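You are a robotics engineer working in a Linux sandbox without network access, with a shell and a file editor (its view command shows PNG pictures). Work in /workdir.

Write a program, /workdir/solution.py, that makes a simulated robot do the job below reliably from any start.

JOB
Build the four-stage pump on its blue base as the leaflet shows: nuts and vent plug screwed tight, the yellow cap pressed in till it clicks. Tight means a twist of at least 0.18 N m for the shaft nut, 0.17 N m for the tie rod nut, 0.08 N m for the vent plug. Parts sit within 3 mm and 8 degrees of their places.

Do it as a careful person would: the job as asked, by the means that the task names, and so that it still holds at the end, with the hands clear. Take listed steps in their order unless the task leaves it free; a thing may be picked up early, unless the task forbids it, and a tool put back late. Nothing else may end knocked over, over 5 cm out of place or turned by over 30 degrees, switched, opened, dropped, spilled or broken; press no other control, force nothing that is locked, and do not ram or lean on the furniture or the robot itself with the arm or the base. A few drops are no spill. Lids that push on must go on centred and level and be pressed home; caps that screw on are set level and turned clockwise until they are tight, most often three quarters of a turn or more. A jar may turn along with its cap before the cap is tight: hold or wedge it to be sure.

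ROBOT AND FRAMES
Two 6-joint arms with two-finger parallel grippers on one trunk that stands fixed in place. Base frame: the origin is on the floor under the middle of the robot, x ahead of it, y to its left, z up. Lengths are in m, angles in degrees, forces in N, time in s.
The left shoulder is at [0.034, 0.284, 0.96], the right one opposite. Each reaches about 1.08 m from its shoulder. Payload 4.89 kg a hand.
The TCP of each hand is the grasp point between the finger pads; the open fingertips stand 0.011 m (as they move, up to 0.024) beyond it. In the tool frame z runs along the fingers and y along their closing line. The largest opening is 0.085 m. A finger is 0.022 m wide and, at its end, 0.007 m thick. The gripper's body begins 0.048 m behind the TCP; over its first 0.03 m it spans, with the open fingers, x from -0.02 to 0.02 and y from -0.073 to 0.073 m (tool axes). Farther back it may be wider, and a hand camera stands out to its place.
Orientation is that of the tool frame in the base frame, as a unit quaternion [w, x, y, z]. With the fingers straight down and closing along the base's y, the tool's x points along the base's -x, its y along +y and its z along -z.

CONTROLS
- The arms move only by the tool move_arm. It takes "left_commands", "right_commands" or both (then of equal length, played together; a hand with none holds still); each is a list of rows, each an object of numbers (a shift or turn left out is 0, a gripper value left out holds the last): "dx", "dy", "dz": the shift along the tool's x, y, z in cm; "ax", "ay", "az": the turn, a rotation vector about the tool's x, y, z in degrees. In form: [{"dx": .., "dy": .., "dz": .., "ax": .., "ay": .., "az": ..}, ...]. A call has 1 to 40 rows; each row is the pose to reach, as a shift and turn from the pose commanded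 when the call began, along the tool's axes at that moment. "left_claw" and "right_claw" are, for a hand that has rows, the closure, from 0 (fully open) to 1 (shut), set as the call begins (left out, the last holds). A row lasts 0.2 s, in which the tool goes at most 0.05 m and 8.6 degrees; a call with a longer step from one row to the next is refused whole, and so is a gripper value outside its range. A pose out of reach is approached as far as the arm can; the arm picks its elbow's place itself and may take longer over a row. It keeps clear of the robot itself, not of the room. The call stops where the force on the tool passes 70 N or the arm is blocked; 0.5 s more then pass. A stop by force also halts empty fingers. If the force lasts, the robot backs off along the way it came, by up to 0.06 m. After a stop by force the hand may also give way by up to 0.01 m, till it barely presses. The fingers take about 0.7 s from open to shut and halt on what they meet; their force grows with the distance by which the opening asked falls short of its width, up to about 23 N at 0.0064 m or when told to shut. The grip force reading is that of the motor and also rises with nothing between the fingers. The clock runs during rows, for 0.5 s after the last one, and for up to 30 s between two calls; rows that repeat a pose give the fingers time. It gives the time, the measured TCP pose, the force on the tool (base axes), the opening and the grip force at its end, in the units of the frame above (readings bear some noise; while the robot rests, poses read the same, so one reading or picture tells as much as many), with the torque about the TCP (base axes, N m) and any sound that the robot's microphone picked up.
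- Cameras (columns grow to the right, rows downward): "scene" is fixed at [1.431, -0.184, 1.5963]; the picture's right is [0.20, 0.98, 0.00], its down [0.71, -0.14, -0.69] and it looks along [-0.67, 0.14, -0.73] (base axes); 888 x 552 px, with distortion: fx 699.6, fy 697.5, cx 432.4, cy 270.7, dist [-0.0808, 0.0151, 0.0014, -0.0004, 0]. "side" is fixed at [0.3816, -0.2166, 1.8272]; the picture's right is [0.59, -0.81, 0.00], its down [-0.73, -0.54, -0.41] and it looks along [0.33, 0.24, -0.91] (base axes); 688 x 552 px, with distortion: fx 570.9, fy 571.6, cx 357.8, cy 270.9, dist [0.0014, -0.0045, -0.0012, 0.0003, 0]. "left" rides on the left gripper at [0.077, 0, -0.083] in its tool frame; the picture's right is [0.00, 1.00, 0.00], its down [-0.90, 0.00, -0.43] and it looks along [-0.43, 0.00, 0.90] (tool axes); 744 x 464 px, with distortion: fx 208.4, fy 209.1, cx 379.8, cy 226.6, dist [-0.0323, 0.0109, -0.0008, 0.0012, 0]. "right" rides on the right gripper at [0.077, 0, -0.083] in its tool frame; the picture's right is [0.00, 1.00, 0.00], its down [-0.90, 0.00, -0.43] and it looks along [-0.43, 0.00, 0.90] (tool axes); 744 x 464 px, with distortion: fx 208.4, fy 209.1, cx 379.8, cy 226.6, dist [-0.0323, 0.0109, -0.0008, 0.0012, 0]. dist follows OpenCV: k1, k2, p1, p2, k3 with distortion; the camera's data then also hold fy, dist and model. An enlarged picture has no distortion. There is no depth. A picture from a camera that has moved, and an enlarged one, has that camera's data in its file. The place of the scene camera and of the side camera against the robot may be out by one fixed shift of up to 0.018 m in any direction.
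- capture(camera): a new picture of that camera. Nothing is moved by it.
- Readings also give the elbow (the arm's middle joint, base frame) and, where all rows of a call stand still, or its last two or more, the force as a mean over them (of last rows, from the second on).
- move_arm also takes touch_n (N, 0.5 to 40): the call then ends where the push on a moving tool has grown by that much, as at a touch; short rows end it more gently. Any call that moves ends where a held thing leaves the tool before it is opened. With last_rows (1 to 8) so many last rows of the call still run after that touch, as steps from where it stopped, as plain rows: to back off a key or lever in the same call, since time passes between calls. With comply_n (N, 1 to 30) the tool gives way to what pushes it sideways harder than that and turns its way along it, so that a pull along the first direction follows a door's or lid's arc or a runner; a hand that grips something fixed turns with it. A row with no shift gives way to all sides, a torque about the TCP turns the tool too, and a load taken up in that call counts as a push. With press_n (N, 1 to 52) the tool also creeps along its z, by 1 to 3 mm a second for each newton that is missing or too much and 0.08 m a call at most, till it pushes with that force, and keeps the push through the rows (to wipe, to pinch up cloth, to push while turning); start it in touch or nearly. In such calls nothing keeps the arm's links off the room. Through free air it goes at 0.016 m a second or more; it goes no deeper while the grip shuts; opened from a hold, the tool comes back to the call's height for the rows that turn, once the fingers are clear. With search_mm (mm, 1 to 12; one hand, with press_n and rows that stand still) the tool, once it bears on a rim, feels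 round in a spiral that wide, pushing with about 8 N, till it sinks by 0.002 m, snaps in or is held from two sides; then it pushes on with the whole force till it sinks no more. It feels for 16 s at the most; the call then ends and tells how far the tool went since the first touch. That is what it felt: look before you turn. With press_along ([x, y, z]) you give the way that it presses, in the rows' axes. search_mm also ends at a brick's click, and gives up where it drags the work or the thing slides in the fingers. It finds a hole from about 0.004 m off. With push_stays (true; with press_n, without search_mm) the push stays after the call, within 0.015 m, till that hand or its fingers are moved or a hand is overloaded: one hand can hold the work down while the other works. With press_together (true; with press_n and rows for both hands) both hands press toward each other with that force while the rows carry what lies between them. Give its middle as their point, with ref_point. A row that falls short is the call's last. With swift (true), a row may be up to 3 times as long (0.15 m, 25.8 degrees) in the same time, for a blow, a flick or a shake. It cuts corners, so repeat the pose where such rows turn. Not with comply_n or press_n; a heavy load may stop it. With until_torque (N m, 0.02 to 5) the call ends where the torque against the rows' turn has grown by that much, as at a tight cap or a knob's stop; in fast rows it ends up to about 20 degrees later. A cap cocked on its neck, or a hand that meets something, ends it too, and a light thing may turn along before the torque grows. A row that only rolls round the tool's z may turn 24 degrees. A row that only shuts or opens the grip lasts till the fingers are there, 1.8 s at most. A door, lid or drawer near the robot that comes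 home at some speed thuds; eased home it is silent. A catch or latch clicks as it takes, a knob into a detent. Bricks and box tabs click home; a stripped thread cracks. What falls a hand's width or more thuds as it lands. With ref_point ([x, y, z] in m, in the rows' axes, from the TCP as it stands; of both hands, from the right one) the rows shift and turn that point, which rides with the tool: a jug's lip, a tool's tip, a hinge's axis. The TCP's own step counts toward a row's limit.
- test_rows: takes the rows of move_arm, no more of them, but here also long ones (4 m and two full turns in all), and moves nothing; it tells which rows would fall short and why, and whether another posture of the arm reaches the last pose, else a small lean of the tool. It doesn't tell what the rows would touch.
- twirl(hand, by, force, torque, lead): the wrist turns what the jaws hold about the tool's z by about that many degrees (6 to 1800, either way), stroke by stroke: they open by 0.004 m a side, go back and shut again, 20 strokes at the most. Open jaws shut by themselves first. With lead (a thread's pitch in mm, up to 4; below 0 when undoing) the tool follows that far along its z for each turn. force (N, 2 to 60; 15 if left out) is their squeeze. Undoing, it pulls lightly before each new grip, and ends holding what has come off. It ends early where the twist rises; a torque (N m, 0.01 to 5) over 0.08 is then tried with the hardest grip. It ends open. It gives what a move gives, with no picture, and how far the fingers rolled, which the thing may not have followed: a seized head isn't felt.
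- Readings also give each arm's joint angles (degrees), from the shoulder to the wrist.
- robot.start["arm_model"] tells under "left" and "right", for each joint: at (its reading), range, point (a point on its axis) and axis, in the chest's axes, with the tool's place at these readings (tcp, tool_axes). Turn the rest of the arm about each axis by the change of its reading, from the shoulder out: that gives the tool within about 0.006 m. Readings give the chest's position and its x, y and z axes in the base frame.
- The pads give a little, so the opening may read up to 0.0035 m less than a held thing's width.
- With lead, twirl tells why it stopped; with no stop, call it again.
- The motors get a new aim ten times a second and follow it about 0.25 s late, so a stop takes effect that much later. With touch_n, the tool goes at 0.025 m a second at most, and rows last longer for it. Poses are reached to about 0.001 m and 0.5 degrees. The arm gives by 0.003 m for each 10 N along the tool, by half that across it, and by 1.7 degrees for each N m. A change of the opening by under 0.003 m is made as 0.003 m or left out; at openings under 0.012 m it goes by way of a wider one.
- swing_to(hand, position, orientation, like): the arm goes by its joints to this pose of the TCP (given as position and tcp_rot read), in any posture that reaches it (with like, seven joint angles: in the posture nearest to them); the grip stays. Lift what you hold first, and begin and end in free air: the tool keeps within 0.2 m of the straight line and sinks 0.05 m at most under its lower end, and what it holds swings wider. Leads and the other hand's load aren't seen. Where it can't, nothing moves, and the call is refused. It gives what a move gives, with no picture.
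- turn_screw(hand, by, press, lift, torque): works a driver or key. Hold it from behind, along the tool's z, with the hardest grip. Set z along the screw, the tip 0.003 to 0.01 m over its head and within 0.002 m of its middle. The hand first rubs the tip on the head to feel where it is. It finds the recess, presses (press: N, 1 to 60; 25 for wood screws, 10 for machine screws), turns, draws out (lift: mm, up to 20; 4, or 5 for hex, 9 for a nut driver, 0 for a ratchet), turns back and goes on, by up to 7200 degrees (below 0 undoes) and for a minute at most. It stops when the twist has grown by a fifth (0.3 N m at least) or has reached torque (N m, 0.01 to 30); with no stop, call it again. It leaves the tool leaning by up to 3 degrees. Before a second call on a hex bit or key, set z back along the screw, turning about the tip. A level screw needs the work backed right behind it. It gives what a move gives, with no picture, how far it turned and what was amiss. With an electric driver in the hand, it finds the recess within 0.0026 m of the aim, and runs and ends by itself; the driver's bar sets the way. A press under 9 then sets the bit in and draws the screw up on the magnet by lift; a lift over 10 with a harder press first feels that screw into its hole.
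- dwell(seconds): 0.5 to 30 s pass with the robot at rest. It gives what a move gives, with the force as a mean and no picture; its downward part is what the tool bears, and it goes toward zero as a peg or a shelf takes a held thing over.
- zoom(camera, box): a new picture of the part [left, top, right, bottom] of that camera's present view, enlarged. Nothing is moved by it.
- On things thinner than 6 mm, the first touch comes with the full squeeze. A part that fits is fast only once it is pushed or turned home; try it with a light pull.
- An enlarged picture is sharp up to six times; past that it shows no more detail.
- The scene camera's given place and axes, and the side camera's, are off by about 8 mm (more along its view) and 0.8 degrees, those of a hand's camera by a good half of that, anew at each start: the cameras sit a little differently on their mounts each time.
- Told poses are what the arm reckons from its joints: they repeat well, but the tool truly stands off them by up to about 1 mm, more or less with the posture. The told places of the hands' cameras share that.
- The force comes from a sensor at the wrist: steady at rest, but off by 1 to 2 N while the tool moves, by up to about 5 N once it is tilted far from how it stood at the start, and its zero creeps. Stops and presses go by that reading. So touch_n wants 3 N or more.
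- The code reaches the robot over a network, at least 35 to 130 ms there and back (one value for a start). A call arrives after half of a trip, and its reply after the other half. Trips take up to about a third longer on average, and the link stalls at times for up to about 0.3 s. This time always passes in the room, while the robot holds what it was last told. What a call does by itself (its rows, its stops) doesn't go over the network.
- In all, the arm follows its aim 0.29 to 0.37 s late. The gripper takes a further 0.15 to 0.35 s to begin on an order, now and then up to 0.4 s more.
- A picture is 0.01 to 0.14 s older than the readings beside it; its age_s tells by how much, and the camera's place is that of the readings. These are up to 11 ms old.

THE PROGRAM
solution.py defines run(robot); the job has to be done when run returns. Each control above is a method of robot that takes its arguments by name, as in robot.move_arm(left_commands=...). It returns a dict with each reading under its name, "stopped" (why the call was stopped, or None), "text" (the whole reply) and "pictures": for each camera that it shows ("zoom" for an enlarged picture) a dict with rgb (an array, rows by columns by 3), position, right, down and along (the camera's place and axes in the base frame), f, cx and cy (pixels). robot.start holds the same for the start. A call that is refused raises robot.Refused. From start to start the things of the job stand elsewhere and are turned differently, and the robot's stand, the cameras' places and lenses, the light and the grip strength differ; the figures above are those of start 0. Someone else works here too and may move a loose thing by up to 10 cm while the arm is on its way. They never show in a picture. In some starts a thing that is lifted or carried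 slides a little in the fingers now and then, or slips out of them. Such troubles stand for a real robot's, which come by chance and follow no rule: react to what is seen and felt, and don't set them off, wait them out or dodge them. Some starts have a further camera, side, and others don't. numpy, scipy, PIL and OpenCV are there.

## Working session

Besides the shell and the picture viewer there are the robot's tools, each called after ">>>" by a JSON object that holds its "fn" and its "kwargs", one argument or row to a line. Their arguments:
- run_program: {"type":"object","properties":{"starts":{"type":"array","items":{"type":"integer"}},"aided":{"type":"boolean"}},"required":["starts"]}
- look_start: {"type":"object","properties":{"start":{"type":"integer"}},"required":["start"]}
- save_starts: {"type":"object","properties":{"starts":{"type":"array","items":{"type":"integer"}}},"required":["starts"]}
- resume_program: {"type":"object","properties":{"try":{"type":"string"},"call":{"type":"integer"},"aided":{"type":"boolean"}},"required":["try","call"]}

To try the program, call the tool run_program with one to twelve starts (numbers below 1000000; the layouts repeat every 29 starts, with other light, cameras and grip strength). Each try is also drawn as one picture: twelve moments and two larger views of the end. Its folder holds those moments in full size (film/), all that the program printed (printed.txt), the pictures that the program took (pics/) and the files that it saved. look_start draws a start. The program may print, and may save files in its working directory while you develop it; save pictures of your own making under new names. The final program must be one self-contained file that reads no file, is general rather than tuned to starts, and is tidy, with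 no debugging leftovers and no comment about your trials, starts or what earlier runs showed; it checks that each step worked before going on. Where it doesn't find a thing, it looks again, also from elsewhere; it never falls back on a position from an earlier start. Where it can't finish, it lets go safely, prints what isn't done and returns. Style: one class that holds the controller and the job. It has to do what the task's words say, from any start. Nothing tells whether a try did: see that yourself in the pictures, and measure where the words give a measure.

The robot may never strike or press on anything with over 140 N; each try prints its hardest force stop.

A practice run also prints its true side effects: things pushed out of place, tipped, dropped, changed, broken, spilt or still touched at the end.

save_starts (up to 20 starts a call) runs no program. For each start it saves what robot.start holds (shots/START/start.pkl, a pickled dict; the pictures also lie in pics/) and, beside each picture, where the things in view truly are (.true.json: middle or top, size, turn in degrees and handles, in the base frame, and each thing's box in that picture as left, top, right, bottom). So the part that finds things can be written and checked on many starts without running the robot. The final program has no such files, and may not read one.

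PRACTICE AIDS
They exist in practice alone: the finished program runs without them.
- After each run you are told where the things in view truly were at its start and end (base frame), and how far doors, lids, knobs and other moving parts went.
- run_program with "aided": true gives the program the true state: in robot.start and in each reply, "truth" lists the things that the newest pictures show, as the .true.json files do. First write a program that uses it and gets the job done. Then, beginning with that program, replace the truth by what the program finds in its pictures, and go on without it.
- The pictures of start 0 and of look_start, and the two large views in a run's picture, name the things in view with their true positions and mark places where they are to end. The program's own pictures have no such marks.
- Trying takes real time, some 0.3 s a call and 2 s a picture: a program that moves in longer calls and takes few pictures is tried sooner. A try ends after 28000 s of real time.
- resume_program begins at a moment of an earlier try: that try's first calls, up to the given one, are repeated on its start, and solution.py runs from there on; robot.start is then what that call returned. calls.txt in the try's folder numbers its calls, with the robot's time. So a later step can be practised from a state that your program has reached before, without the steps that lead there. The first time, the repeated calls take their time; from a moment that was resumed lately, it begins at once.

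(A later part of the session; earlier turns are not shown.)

```bash
cd /workdir; ls; ls runs | tail -30; wc -l src/*.py dev/*.py; cat src/a_head.py src/a_kinds.py
```

```text
dev
pics
runs
shots
solution.py
src
start0
007_start18
007_start3
007_start5
007_start8
008_start4
009_start4
010_start4
011_start4
012_start4
013_start0
013_start11
013_start4
014_start16
014_start3
014_start5
014_start8
015_start11
015_start12
015_start16
015_start18
015_start3
015_start5
016_start0
016_start1
016_start18
016_start2
016_start3
016_start4
016_start5
016_start8
   104 src/a_head.py
   180 src/a_kinds.py
   127 src/b_body.py
   241 src/c_view.py
   818 src/d_job.py
    32 dev/ba0.py
    30 dev/ev1.py
    20 dev/ev2.py
    31 dev/ev3.py
    14 dev/ev4.py
    31 dev/ev5.py
    27 dev/ev6.py
    24 dev/ev7.py
     9 dev/ev8.py
    27 dev/ev9.py
    38 dev/exp1.py
    25 dev/exp2.py
    22 dev/exp3.py
    42 dev/lib0.py
    13 dev/make.py
    23 dev/mock.py
    15 dev/mont.py
    36 dev/prof.py
    23 dev/pv.py
    23 dev/reach.py
     2 dev/sub.py
    83 dev/tail.py
    17 dev/tq.py
     9 dev/unwrap.py
    18 dev/x1.py
    20 dev/x2.py
    37 dev/x3.py
    19 dev/x4.py
  2180 total
"""Builds the four-stage pump: four times impeller, sleeve and chamber, then the shaft nut, the
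discharge head, two tie rod nuts, the vent plug and the cap.

Lengths are in millimetres and angles in degrees; only the calls to the robot convert them.
A pose is a 4 x 4 matrix. A part's frame has its origin under the part's middle and z along its axis.
"""
import contextlib
import itertools
from dataclasses import dataclass
from functools import cached_property, partial
from typing import NamedTuple

import cv2
import numpy as np
from numpy.linalg import inv, norm
from scipy.ndimage import binary_fill_holes, binary_opening, maximum_filter1d
from scipy.optimize import least_squares
from scipy.spatial.transform import Rotation

HANDS = ("left", "right")
SIDE = {"left": 1, "right": -1}
UP = np.array([0.0, 0.0, 1.0])
BENCH = 740.0


# Poses

def pose(position=(0, 0, 0), turn=(0, 0, 0)):
    """The pose with this position and rotation vector."""
    matrix = np.eye(4)
    matrix[:3, :3] = cv2.Rodrigues(np.radians(np.asarray(turn, float)))[0]
    matrix[:3, 3] = position
    return matrix


def upright(position, yaw=0.0):
    return pose(position, (0, 0, yaw))


def shifted(matrix, shift):
    moved = matrix.copy()
    moved[:3, 3] += shift
    return moved


def turned(matrix, yaw):
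    """The pose, turned round the vertical through its origin."""
    return upright(matrix[:3, 3], yaw) @ shifted(matrix, -matrix[:3, 3])


def apply(matrix, points):
    return np.asarray(points, float) @ matrix[:3, :3].T + matrix[:3, 3]


def turn_of(matrix):
    return Rotation.from_matrix(matrix[:3, :3]).as_rotvec(degrees=True)


def tool_pose(x, y, z, yaw, lean):
    """The tool with its fingers down. A positive lean swings them ahead, away from the camera's side."""
    return upright((x, y, z), yaw) @ pose(turn=(0, 180 - lean, 0))


def coordinates(tool):
    """The arguments of tool_pose that give this pose."""
    return np.append(tool[:3, 3], (yaw_of(tool), lean_of(tool)))


def yaw_of(matrix):
    return np.degrees(np.arctan2(-matrix[0, 1], matrix[1, 1]))


def lean_of(tool):
    return np.degrees(np.arctan2(-tool[2, 0], -tool[2, 2]))


def tilt_of(matrix):
    return np.degrees(np.arccos(np.clip(matrix[2, 2], -1, 1)))


def wrapped(angle):
    return (angle + 180) % 360 - 180


def apart(a, b):
    """The level distance between two poses."""
    return float(norm(a[:2, 3] - b[:2, 3]))


def ring(radius, height, centre=(0, 0), count=48):
    """Points on a level circle: each row holds a position and the tangent there."""
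    angle = (np.arange(count) + 0.5) * 2 * np.pi / count
    cos, sin, zero = np.cos(angle), np.sin(angle), np.zeros(count)
    return np.c_[centre[0] + radius * cos, centre[1] + radius * sin, zero + height, -sin, cos, zero]


def flanks(radius, bottom, top, centre, eye):
    """Points on the two outlines of an upright cylinder as the eye sees it, in the form of ring."""
    sight = eye - (centre[0], centre[1], top)
    across = np.cross(sight, UP)
    count = int((top - bottom) * norm(across) / norm(sight) / 1.2)
    across *= radius / norm(across)
    return np.reshape([(*(centre[:2] + side * across[:2]), z, *UP)
                       for side in (1, -1) for z in np.linspace(bottom, top, count + 2)[1:-1]], (-1, 6))
# The parts

class Drum(NamedTuple):
    """An upright cylinder."""
    radius: float
    bottom: float
    top: float
    centre: tuple = (0, 0)

    def points(self):
        """Points on its side and its top."""
        rings = [(self.radius, z) for z in np.linspace(self.top, self.bottom, int(self.top - self.bottom) // 7 + 2)]
        rings += [(radius, self.top) for radius in np.arange(self.radius - 6, 0, -6.0)]
        return np.vstack([ring(radius, z, self.centre, int(radius) + 5)[:, :3] for radius, z in rings])

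    def hides(self, points, eye):
        """Whether the line from each point to the eye passes through the drum."""
        sight, offset = eye - points, points[:, :2] - self.centre
        ends = (np.array([[self.bottom + 0.3], [self.top - 0.3]]) - points[:, 2]) / (sight[:, 2] + 1e-9)
        first, last = np.sort(np.clip(ends, 0, 1), axis=0)
        nearest = np.clip(-np.sum(offset * sight[:, :2], axis=1) / np.sum(sight[:, :2] ** 2, axis=1), first, last)
        return (last > first) & (np.hypot(*(offset + nearest[:, None] * sight[:, :2]).T) < self.radius - 0.3)


def unhidden(edges, drums, eye):
    """The edge points whose line of sight passes through none of the drums."""
    return edges[~np.any([drum.hides(edges[:, :3], eye) for drum in drums], axis=0)]


@dataclass(frozen=True)
class Kind:
    """The look and the measures of one kind of part."""
    name: str
    colour: str
    grip: float   # height of the fingertips over the part's foot when it is held
    face: tuple   # (radius, height) of a ring on the top face that shows the colour
    drums: tuple  # what the part is made up of, the gripped drum first
    rims: tuple   # its round edges, as arguments of ring

    @property
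    def radius(self):
        return self.drums[0].radius

    @property
    def height(self):
        return max(drum.top for drum in self.drums)

    @property
    def waist(self):
        """The height of the gripped drum's middle."""
        return (self.drums[0].bottom + self.drums[0].top) / 2

    @property
    def extent(self):
        return max(drum.radius + np.hypot(*drum.centre) for drum in self.drums)

    @cached_property
    def points(self):
        return np.vstack([drum.points() for drum in self.drums])

    def lying(self, middle, yaw, tilt):
        """The pose with the gripped drum's middle at this point, tipped over toward the yaw."""
        return upright(middle, yaw) @ pose(turn=(0, tilt, 0)) @ pose((0, 0, -self.waist))

    def edges(self, eye):
        """The edges that show from the eye, both in the part's frame."""
        edges = [ring(*rim) for rim in self.rims] + [flanks(*drum, eye) for drum in self.drums]
        return unhidden(np.vstack(edges), self.drums, eye)


@dataclass(eq=False)
class Part:
    kind: Kind
    pose: np.ndarray
    score: float = 1.0  # how well the pictures bear it out
    sure: bool = True   # whether its kind and its attitude are beyond doubt
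    level: float = 0.0  # how far over the bench it lies

    @property
    def middle(self):
        return apply(self.pose, (0, 0, self.kind.waist))

    @property
    def points(self):
        return apply(self.pose, self.kind.points)

    @property
    def standing(self):
        return tilt_of(self.pose) < 10

    @property
    def bottom(self):
        return self.points[:, 2].min()

    def overlaps(self, other):
        return norm((self.middle - other.middle)[:2]) < 0.8 * (self.kind.radius + other.kind.radius)

    def rest_on(self, bench):
        """Sets the pose to rights: at its level over the bench, and quite upright if it stands."""
        if self.standing:
            self.pose = upright(self.middle, yaw_of(self.pose))
        self.pose = shifted(self.pose, (bench + self.level - self.bottom) * UP)


@dataclass(frozen=True)
class Step:
    """The fitting of one part."""
    kind: Kind
    seat: tuple          # where its foot ends, in the base's frame
    entry: float         # the height of its foot as it begins to go on or in
    rest: float = 0.0    # how far over the seat it comes to rest until it is screwed or pressed
    pitch: float = 0.0
    torque: float = 0.0  # N m


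# The base's frame has its origin on the bench under the shaft, and the inlet toward -x.
PLATE = (48.0, 72.0, 10.0)
RODS = ((0, 47), (0, -47))
ROD_TOP = 174.0
SHAFT_TOP = 144.0
HEAD_SEAT = 126.0
BODY = Drum(37, 10, 38)
INLET = Drum(14, 10, 38, (-48, 0))
POSTS = (Drum(5, 44, 127), Drum(4, 128, SHAFT_TOP), *(Drum(3, 25, ROD_TOP, rod) for rod in RODS))
BASE_POINTS = np.vstack([np.mgrid[-1:1:14j, -1:1:21j, 1:2].reshape(3, -1).T * PLATE]
                        + [drum.points() for drum in (BODY, INLET, *POSTS)])
VENT = Drum(8, 30, 40, (-18.7, 0))
PORT = Drum(13, 30, 38, (14.3, 0))
LUG_POINTS = np.vstack([Drum(12, 22, 30, rod).points() for rod in RODS])

IMPELLER = Kind("impeller", "yellow", 1.0, (18, 7.3), (Drum(23.5, 0, 7.3), Drum(8, 7, 11)),
                ((23.4, 0), (23.6, 7.5), (12, 7.7), (8, 10.7), (5.5, 0)))
SLEEVE = Kind("sleeve", "black", 1.2, (6.8, 11), (Drum(8.5, 0, 11),), ((8.5, 0), (8.5, 11)))
CHAMBER = Kind("chamber", "grey", 9.0, (24.5, 25), (Drum(30, 0, 22), Drum(26, 21, 25)),
               ((30, 0), (30, 22), (11, 25), (27.3, 0)))
SHAFT_NUT = Kind("shaft nut", "grey", 5.5, (9, 14), (Drum(13, 4, 14), Drum(8, 0, 5)),
                 ((13.1, 4), (13.1, 14), (5.1, 14), (8, 0), (5.1, 0)))
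HEAD = Kind("discharge head", "blue", 10.0, (26, 30),
            (Drum(30, 0, 30), VENT, PORT, *(Drum(9, 22, 30, rod) for rod in RODS)),
            ((30, 0), (30, 29.7), (8, 40, VENT.centre), (13, 38, PORT.centre),
             *((radius, 30, rod, 24) for rod in RODS for radius in (4.5, 9))))
ROD_NUT = Kind("tie rod nut", "yellow", 3.0, (7.5, 14), (Drum(11, 4, 14), Drum(7, 0, 5)),
               ((11, 4), (11, 14), (4.1, 14), (7, 0), (4.1, 0)))
PLUG = Kind("vent plug", "red", 9.0, (6, 19), (Drum(10, 7, 19), Drum(4, 0, 8)),
            ((10, 7), (10, 18), (9.05, 19), (3.3, 0)))
CAP = Kind("cap", "yellow", 7.0, (7, 15), (Drum(12, 6, 15), Drum(8, 0, 7)),
           ((12, 6), (12, 14), (11.05, 15), (7.5, 0)))
KINDS = (CHAMBER, HEAD, IMPELLER, SHAFT_NUT, CAP, ROD_NUT, PLUG, SLEEVE)

TIES = tuple(Step(ROD_NUT, (*rod, HEAD_SEAT + 30), ROD_TOP, 6.0, 1.0, 0.17) for rod in RODS)
STEPS = (
    *(Step(kind, (0, 0, height + 22 * stage), SHAFT_TOP) for stage in range(4)
      for kind, height in ((IMPELLER, 42.0), (SLEEVE, 53.0), (CHAMBER, 38.0))),
    Step(SHAFT_NUT, (0, 0, 130.0), SHAFT_TOP, 7.0, 1.25, 0.18),
    Step(HEAD, (0, 0, HEAD_SEAT), ROD_TOP - 22),
    *TIES,
    Step(PLUG, (*VENT.centre, HEAD_SEAT + VENT.top - 6.4), HEAD_SEAT + VENT.top, 3.0, 1.0, 0.08),
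    Step(CAP, (*PORT.centre, HEAD_SEAT + PORT.top - 6), HEAD_SEAT + PORT.top, 1.5),
)


def plate_edges(eye):
    """The outline of the base's plate."""
    x, y, z = PLATE
    corners = np.array([(x, -y, z - 2), (x, y, z - 2), (-x, y, z - 2), (-x, -y, z - 2)])
    edges = []
    for a, b in zip(corners, np.roll(corners, -1, axis=0)):
        side = np.c_[np.linspace(a, b, 26)[1:-1], np.tile((b - a) / norm(b - a), (24, 1))]
        if np.cross(b - a, UP) @ (eye - a) > 0:
            side[:, 2] = 2
        edges.append(side)
    return np.vstack(edges)


def base_edges(fitted, eye):
    """The edges of the plate, the seat, the shaft and the tie rods that the fitted parts leave in view."""
    rings = [ring(26, 40, count=96), ring(3, SHAFT_TOP, count=24)] + [ring(2.2, ROD_TOP, rod, 24) for rod in RODS]
    drums = [Drum(part.kind.radius, z, z + part.kind.height, (x, y))
             for part in fitted for x, y, z in [part.pose[:3, 3]]]
    return unhidden(np.vstack([plate_edges(eye)] + rings + [flanks(*post, eye) for post in POSTS]), [BODY] + drums, eye)
```

```bash
cd /workdir; cat src/b_body.py
```

```text
# The arms

YAWS = range(-130, 131, 10)
LEANS = (0, 2, 4, 7, 10, 14, 18, 22, 26, 30, 34, 38, 42)


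def fingertip(gap):
    """How far the fingertips stand beyond the TCP; they swing on links of 57.5 mm."""
    return np.sqrt(57.5 ** 2 - (gap / 2 - 5.7) ** 2) - 33


def grasp(kind, yaw, lean):
    """The tool's pose in the frame of the part that it holds. Leaning pads grip near their lower corner."""
    offset = np.clip(0.37 * lean, -8, 8)
    height = kind.grip + (11 - abs(offset)) * np.sin(np.radians(abs(lean)))
    return tool_pose(0, 0, height, yaw, lean) @ pose((-offset, 0, -fingertip(2 * kind.radius)))


def pinch(part, yaw, lean):
    """The tool's pose on a part in any attitude. The pads reach just past its middle, with their lower corner
    clear of what it lies on."""
    depth, angle = part.kind.radius / 5, np.radians(lean)
    room = part.middle[2] - part.bottom - 1 - depth * np.cos(angle)
    offset = np.sign(lean) * np.clip(11 - room / max(abs(np.sin(angle)), 0.01), 0, 8)
    return tool_pose(*part.middle, yaw, lean) @ pose((-offset, 0, depth - fingertip(2 * part.kind.radius)))


def rightings(part):
    """Ways to take a fallen part, each with the hand's lean that stands it up or, from upside down, on its side."""
    heading, tilt = np.degrees(np.arctan2(part.pose[1, 2], part.pose[0, 2])), tilt_of(part.pose)
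    turn = min(tilt, 90) if tilt < 98 else tilt - 90
    for yaw in range(0, 360, 20) if tilt > 170 else [heading]:
        for low in np.linspace(-52, 38 - turn, 1 + int(90 - turn) // 10):
            yield pinch(part, yaw, low), low + turn
            yield pinch(part, yaw + 180, low + turn), low


def liftings(part):
    """Ways to take a fallen part that leave it as it lies, in the form of rightings."""
    flat = abs(tilt_of(part.pose) - 90) > 50
    yaws = range(0, 360, 15) if flat else {round(yaw_of(take)) for take, _ in rightings(part)}
    for lean, yaw in itertools.product((0, 10, -10, 20, -20, 30, -30, 40, -40), yaws):
        yield pinch(part, yaw, lean), lean


def handlings(part):
    """All ways to take a part and set it down elsewhere, in the form of rightings, the best first."""
    if not part.standing:
        return itertools.chain(rightings(part), liftings(part))
    return ((part.pose @ grasp(part.kind, yaw, lean) @ pose((shift, 0, 0)), lean)
            for shift, lean in [(0, lean) for lean in LEANS] + [(6, 0), (-6, 0)] for yaw in range(0, 360, 10))


def placing(goal, held):
    """The tool's pose that brings a part to the goal; held is the part's pose in the tool's frame."""
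    tool = tool_pose(*coordinates(goal @ inv(held)))
    return shifted(tool, (goal - tool @ held)[:3, 3])


def arm_line(hand, tool):
    """The arm's joints from the wrist back to the elbow, and by how much it could still stretch."""
    shoulder = np.array([60, 420 * SIDE[hand], 960])
    wrist = apply(tool, (0, 0, -242))
    x, y, _ = wrist - shoulder
    pan = np.arctan2(y, x) + SIDE[hand] * np.arcsin(134 / np.hypot(x, y))
    across = np.array([-np.sin(pan), np.cos(pan), 0])
    ahead = np.cross(tool[:3, 2], across)
    ahead /= norm(ahead)
    knuckle = wrist - 100 * ahead
    forearm = knuckle + 134 * SIDE[hand] * across
    span = norm(forearm - shoulder)
    along = (forearm - shoulder) / span
    upper = min(425, (span ** 2 + 425 ** 2 - 392 ** 2) / (2 * span))
    elbow = shoulder + upper * along + np.sqrt(425 ** 2 - upper ** 2) * np.cross(along, across)
    return (wrist, knuckle - 20 * ahead, forearm, elbow), 811 - span


def within_reach(hand, tool):
    """The pose, drawn toward the shoulder if the arm would fall short of it."""
    while True:
        joints, spare = arm_line(hand, tool)
        if spare >= 0:
            return tool
        back = (joints[3] - joints[2]) * (1, 1, 0)
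        tool = shifted(tool, back * (0.5 - spare) / norm(back))


def hand_boxes(gap):
    """Boxes round the hand, in the tool's frame. Those of a finger stand for its mirror image too."""
    half, tip = gap / 2, fingertip(gap)
    return [
        ((-11, half, tip - 40), (11, half + 8, tip)),        # pad
        ((-14, half, tip - 45), (14, half + 18, tip - 24)),  # finger
        ((-20, half, -78), (20, half + 31, tip - 44)),       # its links
        ((-20, -64, -95), (20, 64, -48)),                    # palm
        ((-58, -22, -125), (100, 22, -76)),                  # camera and its counterpart
        ((-38, -38, -250), (38, 38, -78)),                   # wrist
    ]


def clearance(hand, tool, gap, obstacles, load=None):
    """The room between obstacle points and the hand, its arm and its load (points in the tool's frame)."""
    boxes = hand_boxes(gap)
    if load is not None:
        boxes.append((load.min(axis=0), load.max(axis=0)))
    local = (obstacles - tool[:3, 3]) @ tool[:3, :3]
    local[:, 1] = np.abs(local[:, 1])
    local = local[(np.abs(local[:, 0] - 20) < 100) & (local[:, 1] < 95) & (local[:, 2] < 60)]
    room = min(np.maximum(low - local, local - high).max(axis=1).min(initial=20) for low, high in np.array(boxes))
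    for a, b in itertools.pairwise(arm_line(hand, tool)[0]):
        tall = obstacles[obstacles[:, 2] > min(a[2], b[2]) - 72]
        share = np.clip((tall - a) @ (b - a) / np.sum((b - a) ** 2), 0, 1)
        room = min(room, norm(tall - a - np.outer(share, b - a), axis=1).min(initial=100) - 52)
    return room


def roomy(hand, tools, kind, play, obstacles, rise, needed):
    """Those of the poses that the hand, open by the play round a part, can take with the needed room
    and leave by the rise, the roomiest first."""
    rated = []
    for tool in tools:
        if abs(yaw_of(tool)) < max(YAWS) + 5 and all(arm_line(hand, shifted(tool, z * UP))[1] > 0 for z in (rise, 0)):
            tips = apply(tool, [(x, 0, fingertip(2 * kind.radius)) for x in (-11, 11)])[:, 2].min()
            room = min(clearance(hand, tool, 2 * kind.radius + play, obstacles[obstacles[:, 2] > tips + 0.5]), 8)
            if room > needed:
                rated.append((room - abs(yaw_of(tool)) / 200, tool))
    return [tool for _, tool in sorted(rated, key=lambda rating: -rating[0])]
```

```bash
cd /workdir; cat src/c_view.py
```

```text
# Pictures

def sample(image, pixels):
    columns, rows = np.moveaxis(pixels.astype(np.float32), -1, 0)
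    return cv2.remap(image, columns, rows, cv2.INTER_LINEAR) if rows.size else rows


class View:
    """One picture without distortion, and what can be measured in it."""

    def __init__(self, picture, mount, tool, gap):
        self.image = cv2.GaussianBlur(picture["rgb"].astype(np.float32), (0, 0), 0.8)
        self.focal = picture["f"]
        self.centre = np.array([picture["cx"], picture["cy"]])
        self.size = np.array(self.image.shape[1::-1])
        axes = Rotation.from_matrix(np.transpose([picture[axis] for axis in ("right", "down", "along")]))
        self.told = pose(1000 * np.array(picture["position"]), axes.as_rotvec(degrees=True))
        self.mount, self.tool, self.gap = mount, tool, gap

    @property
    def camera(self):
        return self.told @ self.mount

    @property
    def eye(self):
        return self.camera[:3, 3]

    def project(self, points):
        local = (points - self.eye) @ self.camera[:3, :3]
        return self.focal * local[..., :2] / np.maximum(local[..., 2:], 1) + self.centre

    def ground(self, pixel, height):
        ray = self.camera[:3, :3] @ np.append((pixel - self.centre) / self.focal, 1)
        return self.eye + ray * (height - self.eye[2]) / min(ray[2], -0.2)

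    @cached_property
    def open(self):
        """A mask of what the fingers leave in view."""
        mask = np.pad(np.ones(self.size[::-1] - 6, np.float32), 3)
        for box, side in itertools.product(hand_boxes(self.gap)[:3], (1, -1)):
            corners = self.project(apply(self.tool, np.array(list(itertools.product(*zip(*box)))) * (1, side, 1)))
            cv2.fillConvexPoly(mask, cv2.convexHull(corners.astype(np.int32)), 0)
        return mask

    def shows(self, points):
        return sample(self.open, self.project(points)[None])[0] > 0.5

    @cached_property
    def colours(self):
        """A mask for each colour. Colours are judged against the green mat, which cancels the light."""
        log = np.log(self.image + 6)
        few = log[::4, ::4].reshape(-1, 3)
        green = (2 * few[:, 1] - few[:, 0] - few[:, 2] > 0.2) & (few[:, 1] > few[:, [0, 2]].max(axis=1))
        log -= np.median(few[green] if green.any() else few, axis=0)
        red, light, blue = log[..., 0] - log[..., 1], log[..., 1], log[..., 2] - log[..., 1]
        plain = (red < 0.6) & (blue > 0.03) & (blue - red < 0.25)
        masks = {
            "mat": (np.abs(red) < 0.12) & (np.abs(blue) < 0.14) & (light > -0.8),
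            "yellow": (red > 0.1) & (red < 0.95) & (blue < -0.1) & (red - blue > 0.33) & (light > -1.0),
            "red": (red > 0.65) & (blue > -0.1),
            "blue": blue - red > 0.3,
            "black": (light < -0.5) & (red > 0.08) & plain,
            "grey": (light > -0.45) & (red > 0.12) & plain,
        }
        return {name: mask * self.open for name, mask in masks.items()}

    def share(self, colour, points):
        """The share of these points, as far as they are in view, that show the colour."""
        return float(sample(self.colours[colour], self.project(points)[None]).sum()
                     / max(self.shows(points).sum(), len(points) / 2))

    def contrast(self, pixels, normals, reach):
        """Edge strength (0 to 1) along each normal, at every pixel from -reach to reach."""
        along = pixels[:, None] + normals[:, None] * np.arange(-reach - 1, reach + 2)[:, None]
        profile = sample(self.image, along)
        level = cv2.blur(profile.mean(axis=2), (9, 1)) + 25
        step = norm(profile[:, 2:] - profile[:, :-2], axis=2) / level[:, 1:-1]
        step *= np.all((along[:, 1:-1] > 2) & (along[:, 1:-1] < self.size - 3), axis=2)
        return step / (step + 0.2)

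    def fit_part(self, kind, start, spans):
        found, support = fit_edges([self], kind.edges, start, spans)
        return Part(kind, found, support * self.likeness(kind, found))

    def follow(self, part, span):
        """The part, moved on the level by up to the span until it lies on its edges in the picture."""
        level = pose((0, 0, part.kind.waist), -turn_of(part.pose))
        spin = 0 if part.standing and part.kind is not HEAD else span
        return Part(part.kind, *fit_edges([self], part.kind.edges, part.pose, (span, span, 0, 0, 0, spin), level))

    def likeness(self, kind, where):
        """How well the colours suit a part at this pose (0 to 1): its face, its middle and its surroundings."""
        def share(radius, height):
            return self.share(kind.colour, apply(where, ring(radius, height)[:, :3]))

        face = min(1.0, share(*kind.face) / (0.55 if kind is HEAD else 0.8))
        alone = min(1.0, 2 * (1 - share(kind.radius + 3, kind.face[1])))
        if kind in (ROD_NUT, SHAFT_NUT, CAP):
            middle, around = (sample(self.image, self.project(apply(where, ring(radius, kind.face[1])[:, :3]))[None])
                              for radius in (1.5, kind.face[0]))
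            bored = np.percentile(middle[..., 1], 20) < 0.75 * np.median(around[..., 1])
            face *= bored != (kind is CAP)
        return face * alone

    def blobs(self, colour, radius, height):
        """The middles of patches of a colour that are about this wide, on the level plane at this height."""
        corners = [self.ground(self.size * corner, height)[:2] for corner in ((0, 0), (0, 1), (1, 0), (1, 1))]
        low, high = np.maximum(np.min(corners, 0), (450, -900)), np.minimum(np.max(corners, 0), (1300, 900))
        cell = radius / 6
        if np.any(high - low < 2 * cell):
            return []
        points = np.stack(np.meshgrid(*map(np.arange, low, high, (cell, cell)), [height]), -1)[:, :, 0]
        distance = np.hypot(*np.mgrid[-12:13, -12:13])
        inner, outer = distance <= 6, (distance > 9) & (distance <= 12)
        mask = sample(self.colours[colour], self.project(points))
        response = cv2.filter2D(mask, -1, inner / inner.sum() - outer / outer.sum())
        response = cv2.GaussianBlur(response, (0, 0), 1.5)
        return points[(response > 0.33) & (response == cv2.dilate(response, np.ones((9, 9))))]

    def find_base(self, bench, fitted):
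        """The pose of the base and its score."""
        fits = [(None, 0.0)]
        for blob, yaw in itertools.product(self.blobs("blue", 65, bench + 12), range(0, 180, 20)):
            found, _ = fit_edges([self], plate_edges, upright((*blob[:2], bench), yaw), (30, 30, 0, 0, 0, 11))
            found, score = fit_edges([self], partial(base_edges, fitted), found, (3, 3, 0, 0, 0, 2))
            inlet = np.array([(-57, y, 33) for y in range(-6, 7)])
            found = max((found, found @ upright((0, 0, 0), 180)), key=lambda base: max(
                self.share("yellow", apply(base, inlet + (x, 0, 0))) for x in range(-4, 5)) + 0.1 * base[0, 0])
            if self.shows(apply(found, ring(70, 10)[:, :3])).mean() > 0.85:
                fits.append((found, score))
        return max(fits, key=lambda fit: fit[1])

    def covers(self, drums, where, point):
        """Whether the line of sight to the point passes through a thing of these drums at this pose."""
        point, eye = apply(inv(where), [point + 0.3 * (point - self.eye), self.eye])
        return not len(unhidden(point[None], drums, eye))

    def find_parts(self, bench, kinds=KINDS):
        """The parts that stand upright on the mat."""
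        found = []
        for kind in kinds:
            for blob in self.blobs(kind.colour, kind.radius, bench + 0.8 * kind.face[1]):
                if any(self.covers(part.kind.drums, part.pose, blob) for part in found):
                    continue
                if self.share("mat", blob + ring(kind.radius + 16, 0)[:, :3]) < 0.2:
                    continue
                foot, span = (*blob[:2], bench), 3 + kind.radius / 5
                if kind is HEAD:
                    part = max((self.fit_part(kind, upright(foot, yaw), (14, 14, 0, 0, 0, 16))
                                for yaw in range(0, 360, 30)), key=lambda fit: fit.score)
                else:
                    part = self.fit_part(kind, upright(foot), (span, span, 0, 0, 0, 0))
                if part.score > 0.45 and self.shows(apply(part.pose, ring(kind.radius, kind.face[1])[:, :3])).mean() > 0.8:
                    found.append(part)
        return found


def fit_edges(views, model, start, spans, pivot=np.eye(4)):
    """Lays a model's edges on those of the pictures.

    model gives the edges that show from an eye; spans tells how far to search in x, y, z and about x, y, z
    of the pivot, a pose in the model's frame. Returns the pose and the share of the edge points that found an edge.
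    """
    free = np.flatnonzero(spans)
    spans = np.array(spans, float)[free]
    shown = [(view, model(apply(inv(start), view.eye))) for view in views]
    shown = [(view, edges[view.shows(apply(start, edges[:, :3]))]) for view, edges in shown]
    shown = [(view, edges) for view, edges in shown if len(edges) >= 16]
    if not shown:
        return start, 0.0
    tolerance = np.concatenate([np.maximum(1.2, 0.45 * view.focal / norm(
        apply(start, edges[:, :3]) - view.eye, axis=1)) for view, edges in shown])
    rows = np.arange(len(tolerance))

    def moved(matrix, amounts):
        change = np.zeros(6)
        change[free] = amounts
        return matrix @ pivot @ pose(change[:3], change[3:]) @ inv(pivot)

    def linearised(matrix):
        """How far each edge point moves across its edge for each free unit, and a probe of the pictures there."""
        slopes, lines = [], []
        for view, edges in shown:
            pixels = view.project(apply(matrix, edges[:, :3]))
            tangents = view.project(apply(matrix, edges[:, :3] + 0.1 * edges[:, 3:])) - pixels
            normals = tangents[:, ::-1] * (1, -1) / (norm(tangents, axis=1, keepdims=True) + 1e-9)
            nudged = np.array([apply(moved(matrix, nudge), edges[:, :3]) for nudge in 0.1 * np.eye(len(free))])
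            slopes.append(10 * np.sum((view.project(nudged) - pixels) * normals, axis=2).T)
            lines.append((view, pixels, normals))
        return np.vstack(slopes), lambda reach: np.vstack([View.contrast(*line, reach) for line in lines])

    found, slack = start, np.inf
    count = {1: 41, 2: 25, 3: 15, 4: 9}.get(len(free), 5)
    while slack >= 1.2:
        slope, probe = linearised(found)
        sweep = np.abs(slope) @ spans
        reach, slack = int(sweep.max()) + 2, float(np.median(sweep)) / (count - 1)
        strength = cv2.dilate(probe(reach), np.ones((1, 2 * int(slack / 2) + 1)))
        strength = cv2.GaussianBlur(strength, (0, 1), max(0.5, slack / 2))
        grid = np.stack(np.meshgrid(*[np.linspace(-s, s, count) for s in spans]), -1).reshape(-1, len(free))
        found = moved(found, grid[strength[rows, np.rint(grid @ slope.T).astype(int) + reach].sum(axis=1).argmax()])
        spans = spans * min(0.6, 3.5 / (count - 1))
    reach = int(2 * tolerance.max()) + 2
    offsets = np.arange(1 - reach, reach)
    for _ in range(4):
        slope, probe = linearised(found)
        strength = probe(reach)
        before, middle, after = strength[:, :-2], strength[:, 1:-1], strength[:, 2:]
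        peaks = middle * (middle >= before) * (middle > after)
        best = (peaks * np.exp(-0.25 * (offsets / tolerance[:, None]) ** 2)).argmax(axis=1)
        a, b, c = before[rows, best], middle[rows, best], after[rows, best]
        miss = offsets[best] + np.clip(0.5 * (c - a) / np.maximum(2 * b - a - c, 1e-6), -0.5, 0.5)
        weight = np.minimum(peaks[rows, best], 0.5) / (1 + (miss / tolerance) ** 2)
        weighted = slope * weight[:, None]
        found = moved(found, np.linalg.solve(weighted.T @ weighted + 0.05 * np.eye(len(free)),
                                             weighted.T @ (miss * weight)))
    return found, float(np.mean((peaks[rows, best] > 0.25) & (np.abs(miss) < tolerance)))


def best_fits(views, kind, starts, stages, pivot):
    """Fits a part from several starts and through the spans of each stage, in which the worse half drops out."""
    for spans in stages:
        parts = sorted((Part(kind, *fit_edges(views, kind.edges, start, spans, pivot)) for start in starts),
                       key=lambda part: -part.score)
        starts = [part.pose for part in parts[:1 + len(parts) // 2]]
    return parts


def identify(views, kind, point, bench):
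    """The part that lies near the point in any attitude, or None, from pictures taken from several sides."""
    if kind is HEAD:
        attitudes = [(yaw, 0) for yaw in range(0, 360, 10)]
    else:
        attitudes = [(yaw, tilt) for tilt, step in ((0, 360), (45, 45), (90, 20), (135, 45), (180, 360))
                     for yaw in range(0, 360, step) if tilt <= 90 or kind is not SLEEVE]
    starts = [Part(kind, kind.lying(point, *attitude)) for attitude in attitudes]
    starts = [shifted(start.pose, (bench + 4 - start.bottom) * UP) for start in starts]
    span, spin = 6 + kind.radius / 2.5, 6 * (kind is HEAD)
    stages = (span, span, span, 0, 0, 0), (2.5, 2.5, 2.5, 18, 18, spin), (1.5, 1.5, 1.5, 7, 7, spin)
    return next((part for part in best_fits(views, kind, starts, stages, pose((0, 0, kind.waist)))
                 if part.bottom > bench - 2.3 and part.score > 0.5 + 0.012 * abs(part.bottom - bench)), None)
```

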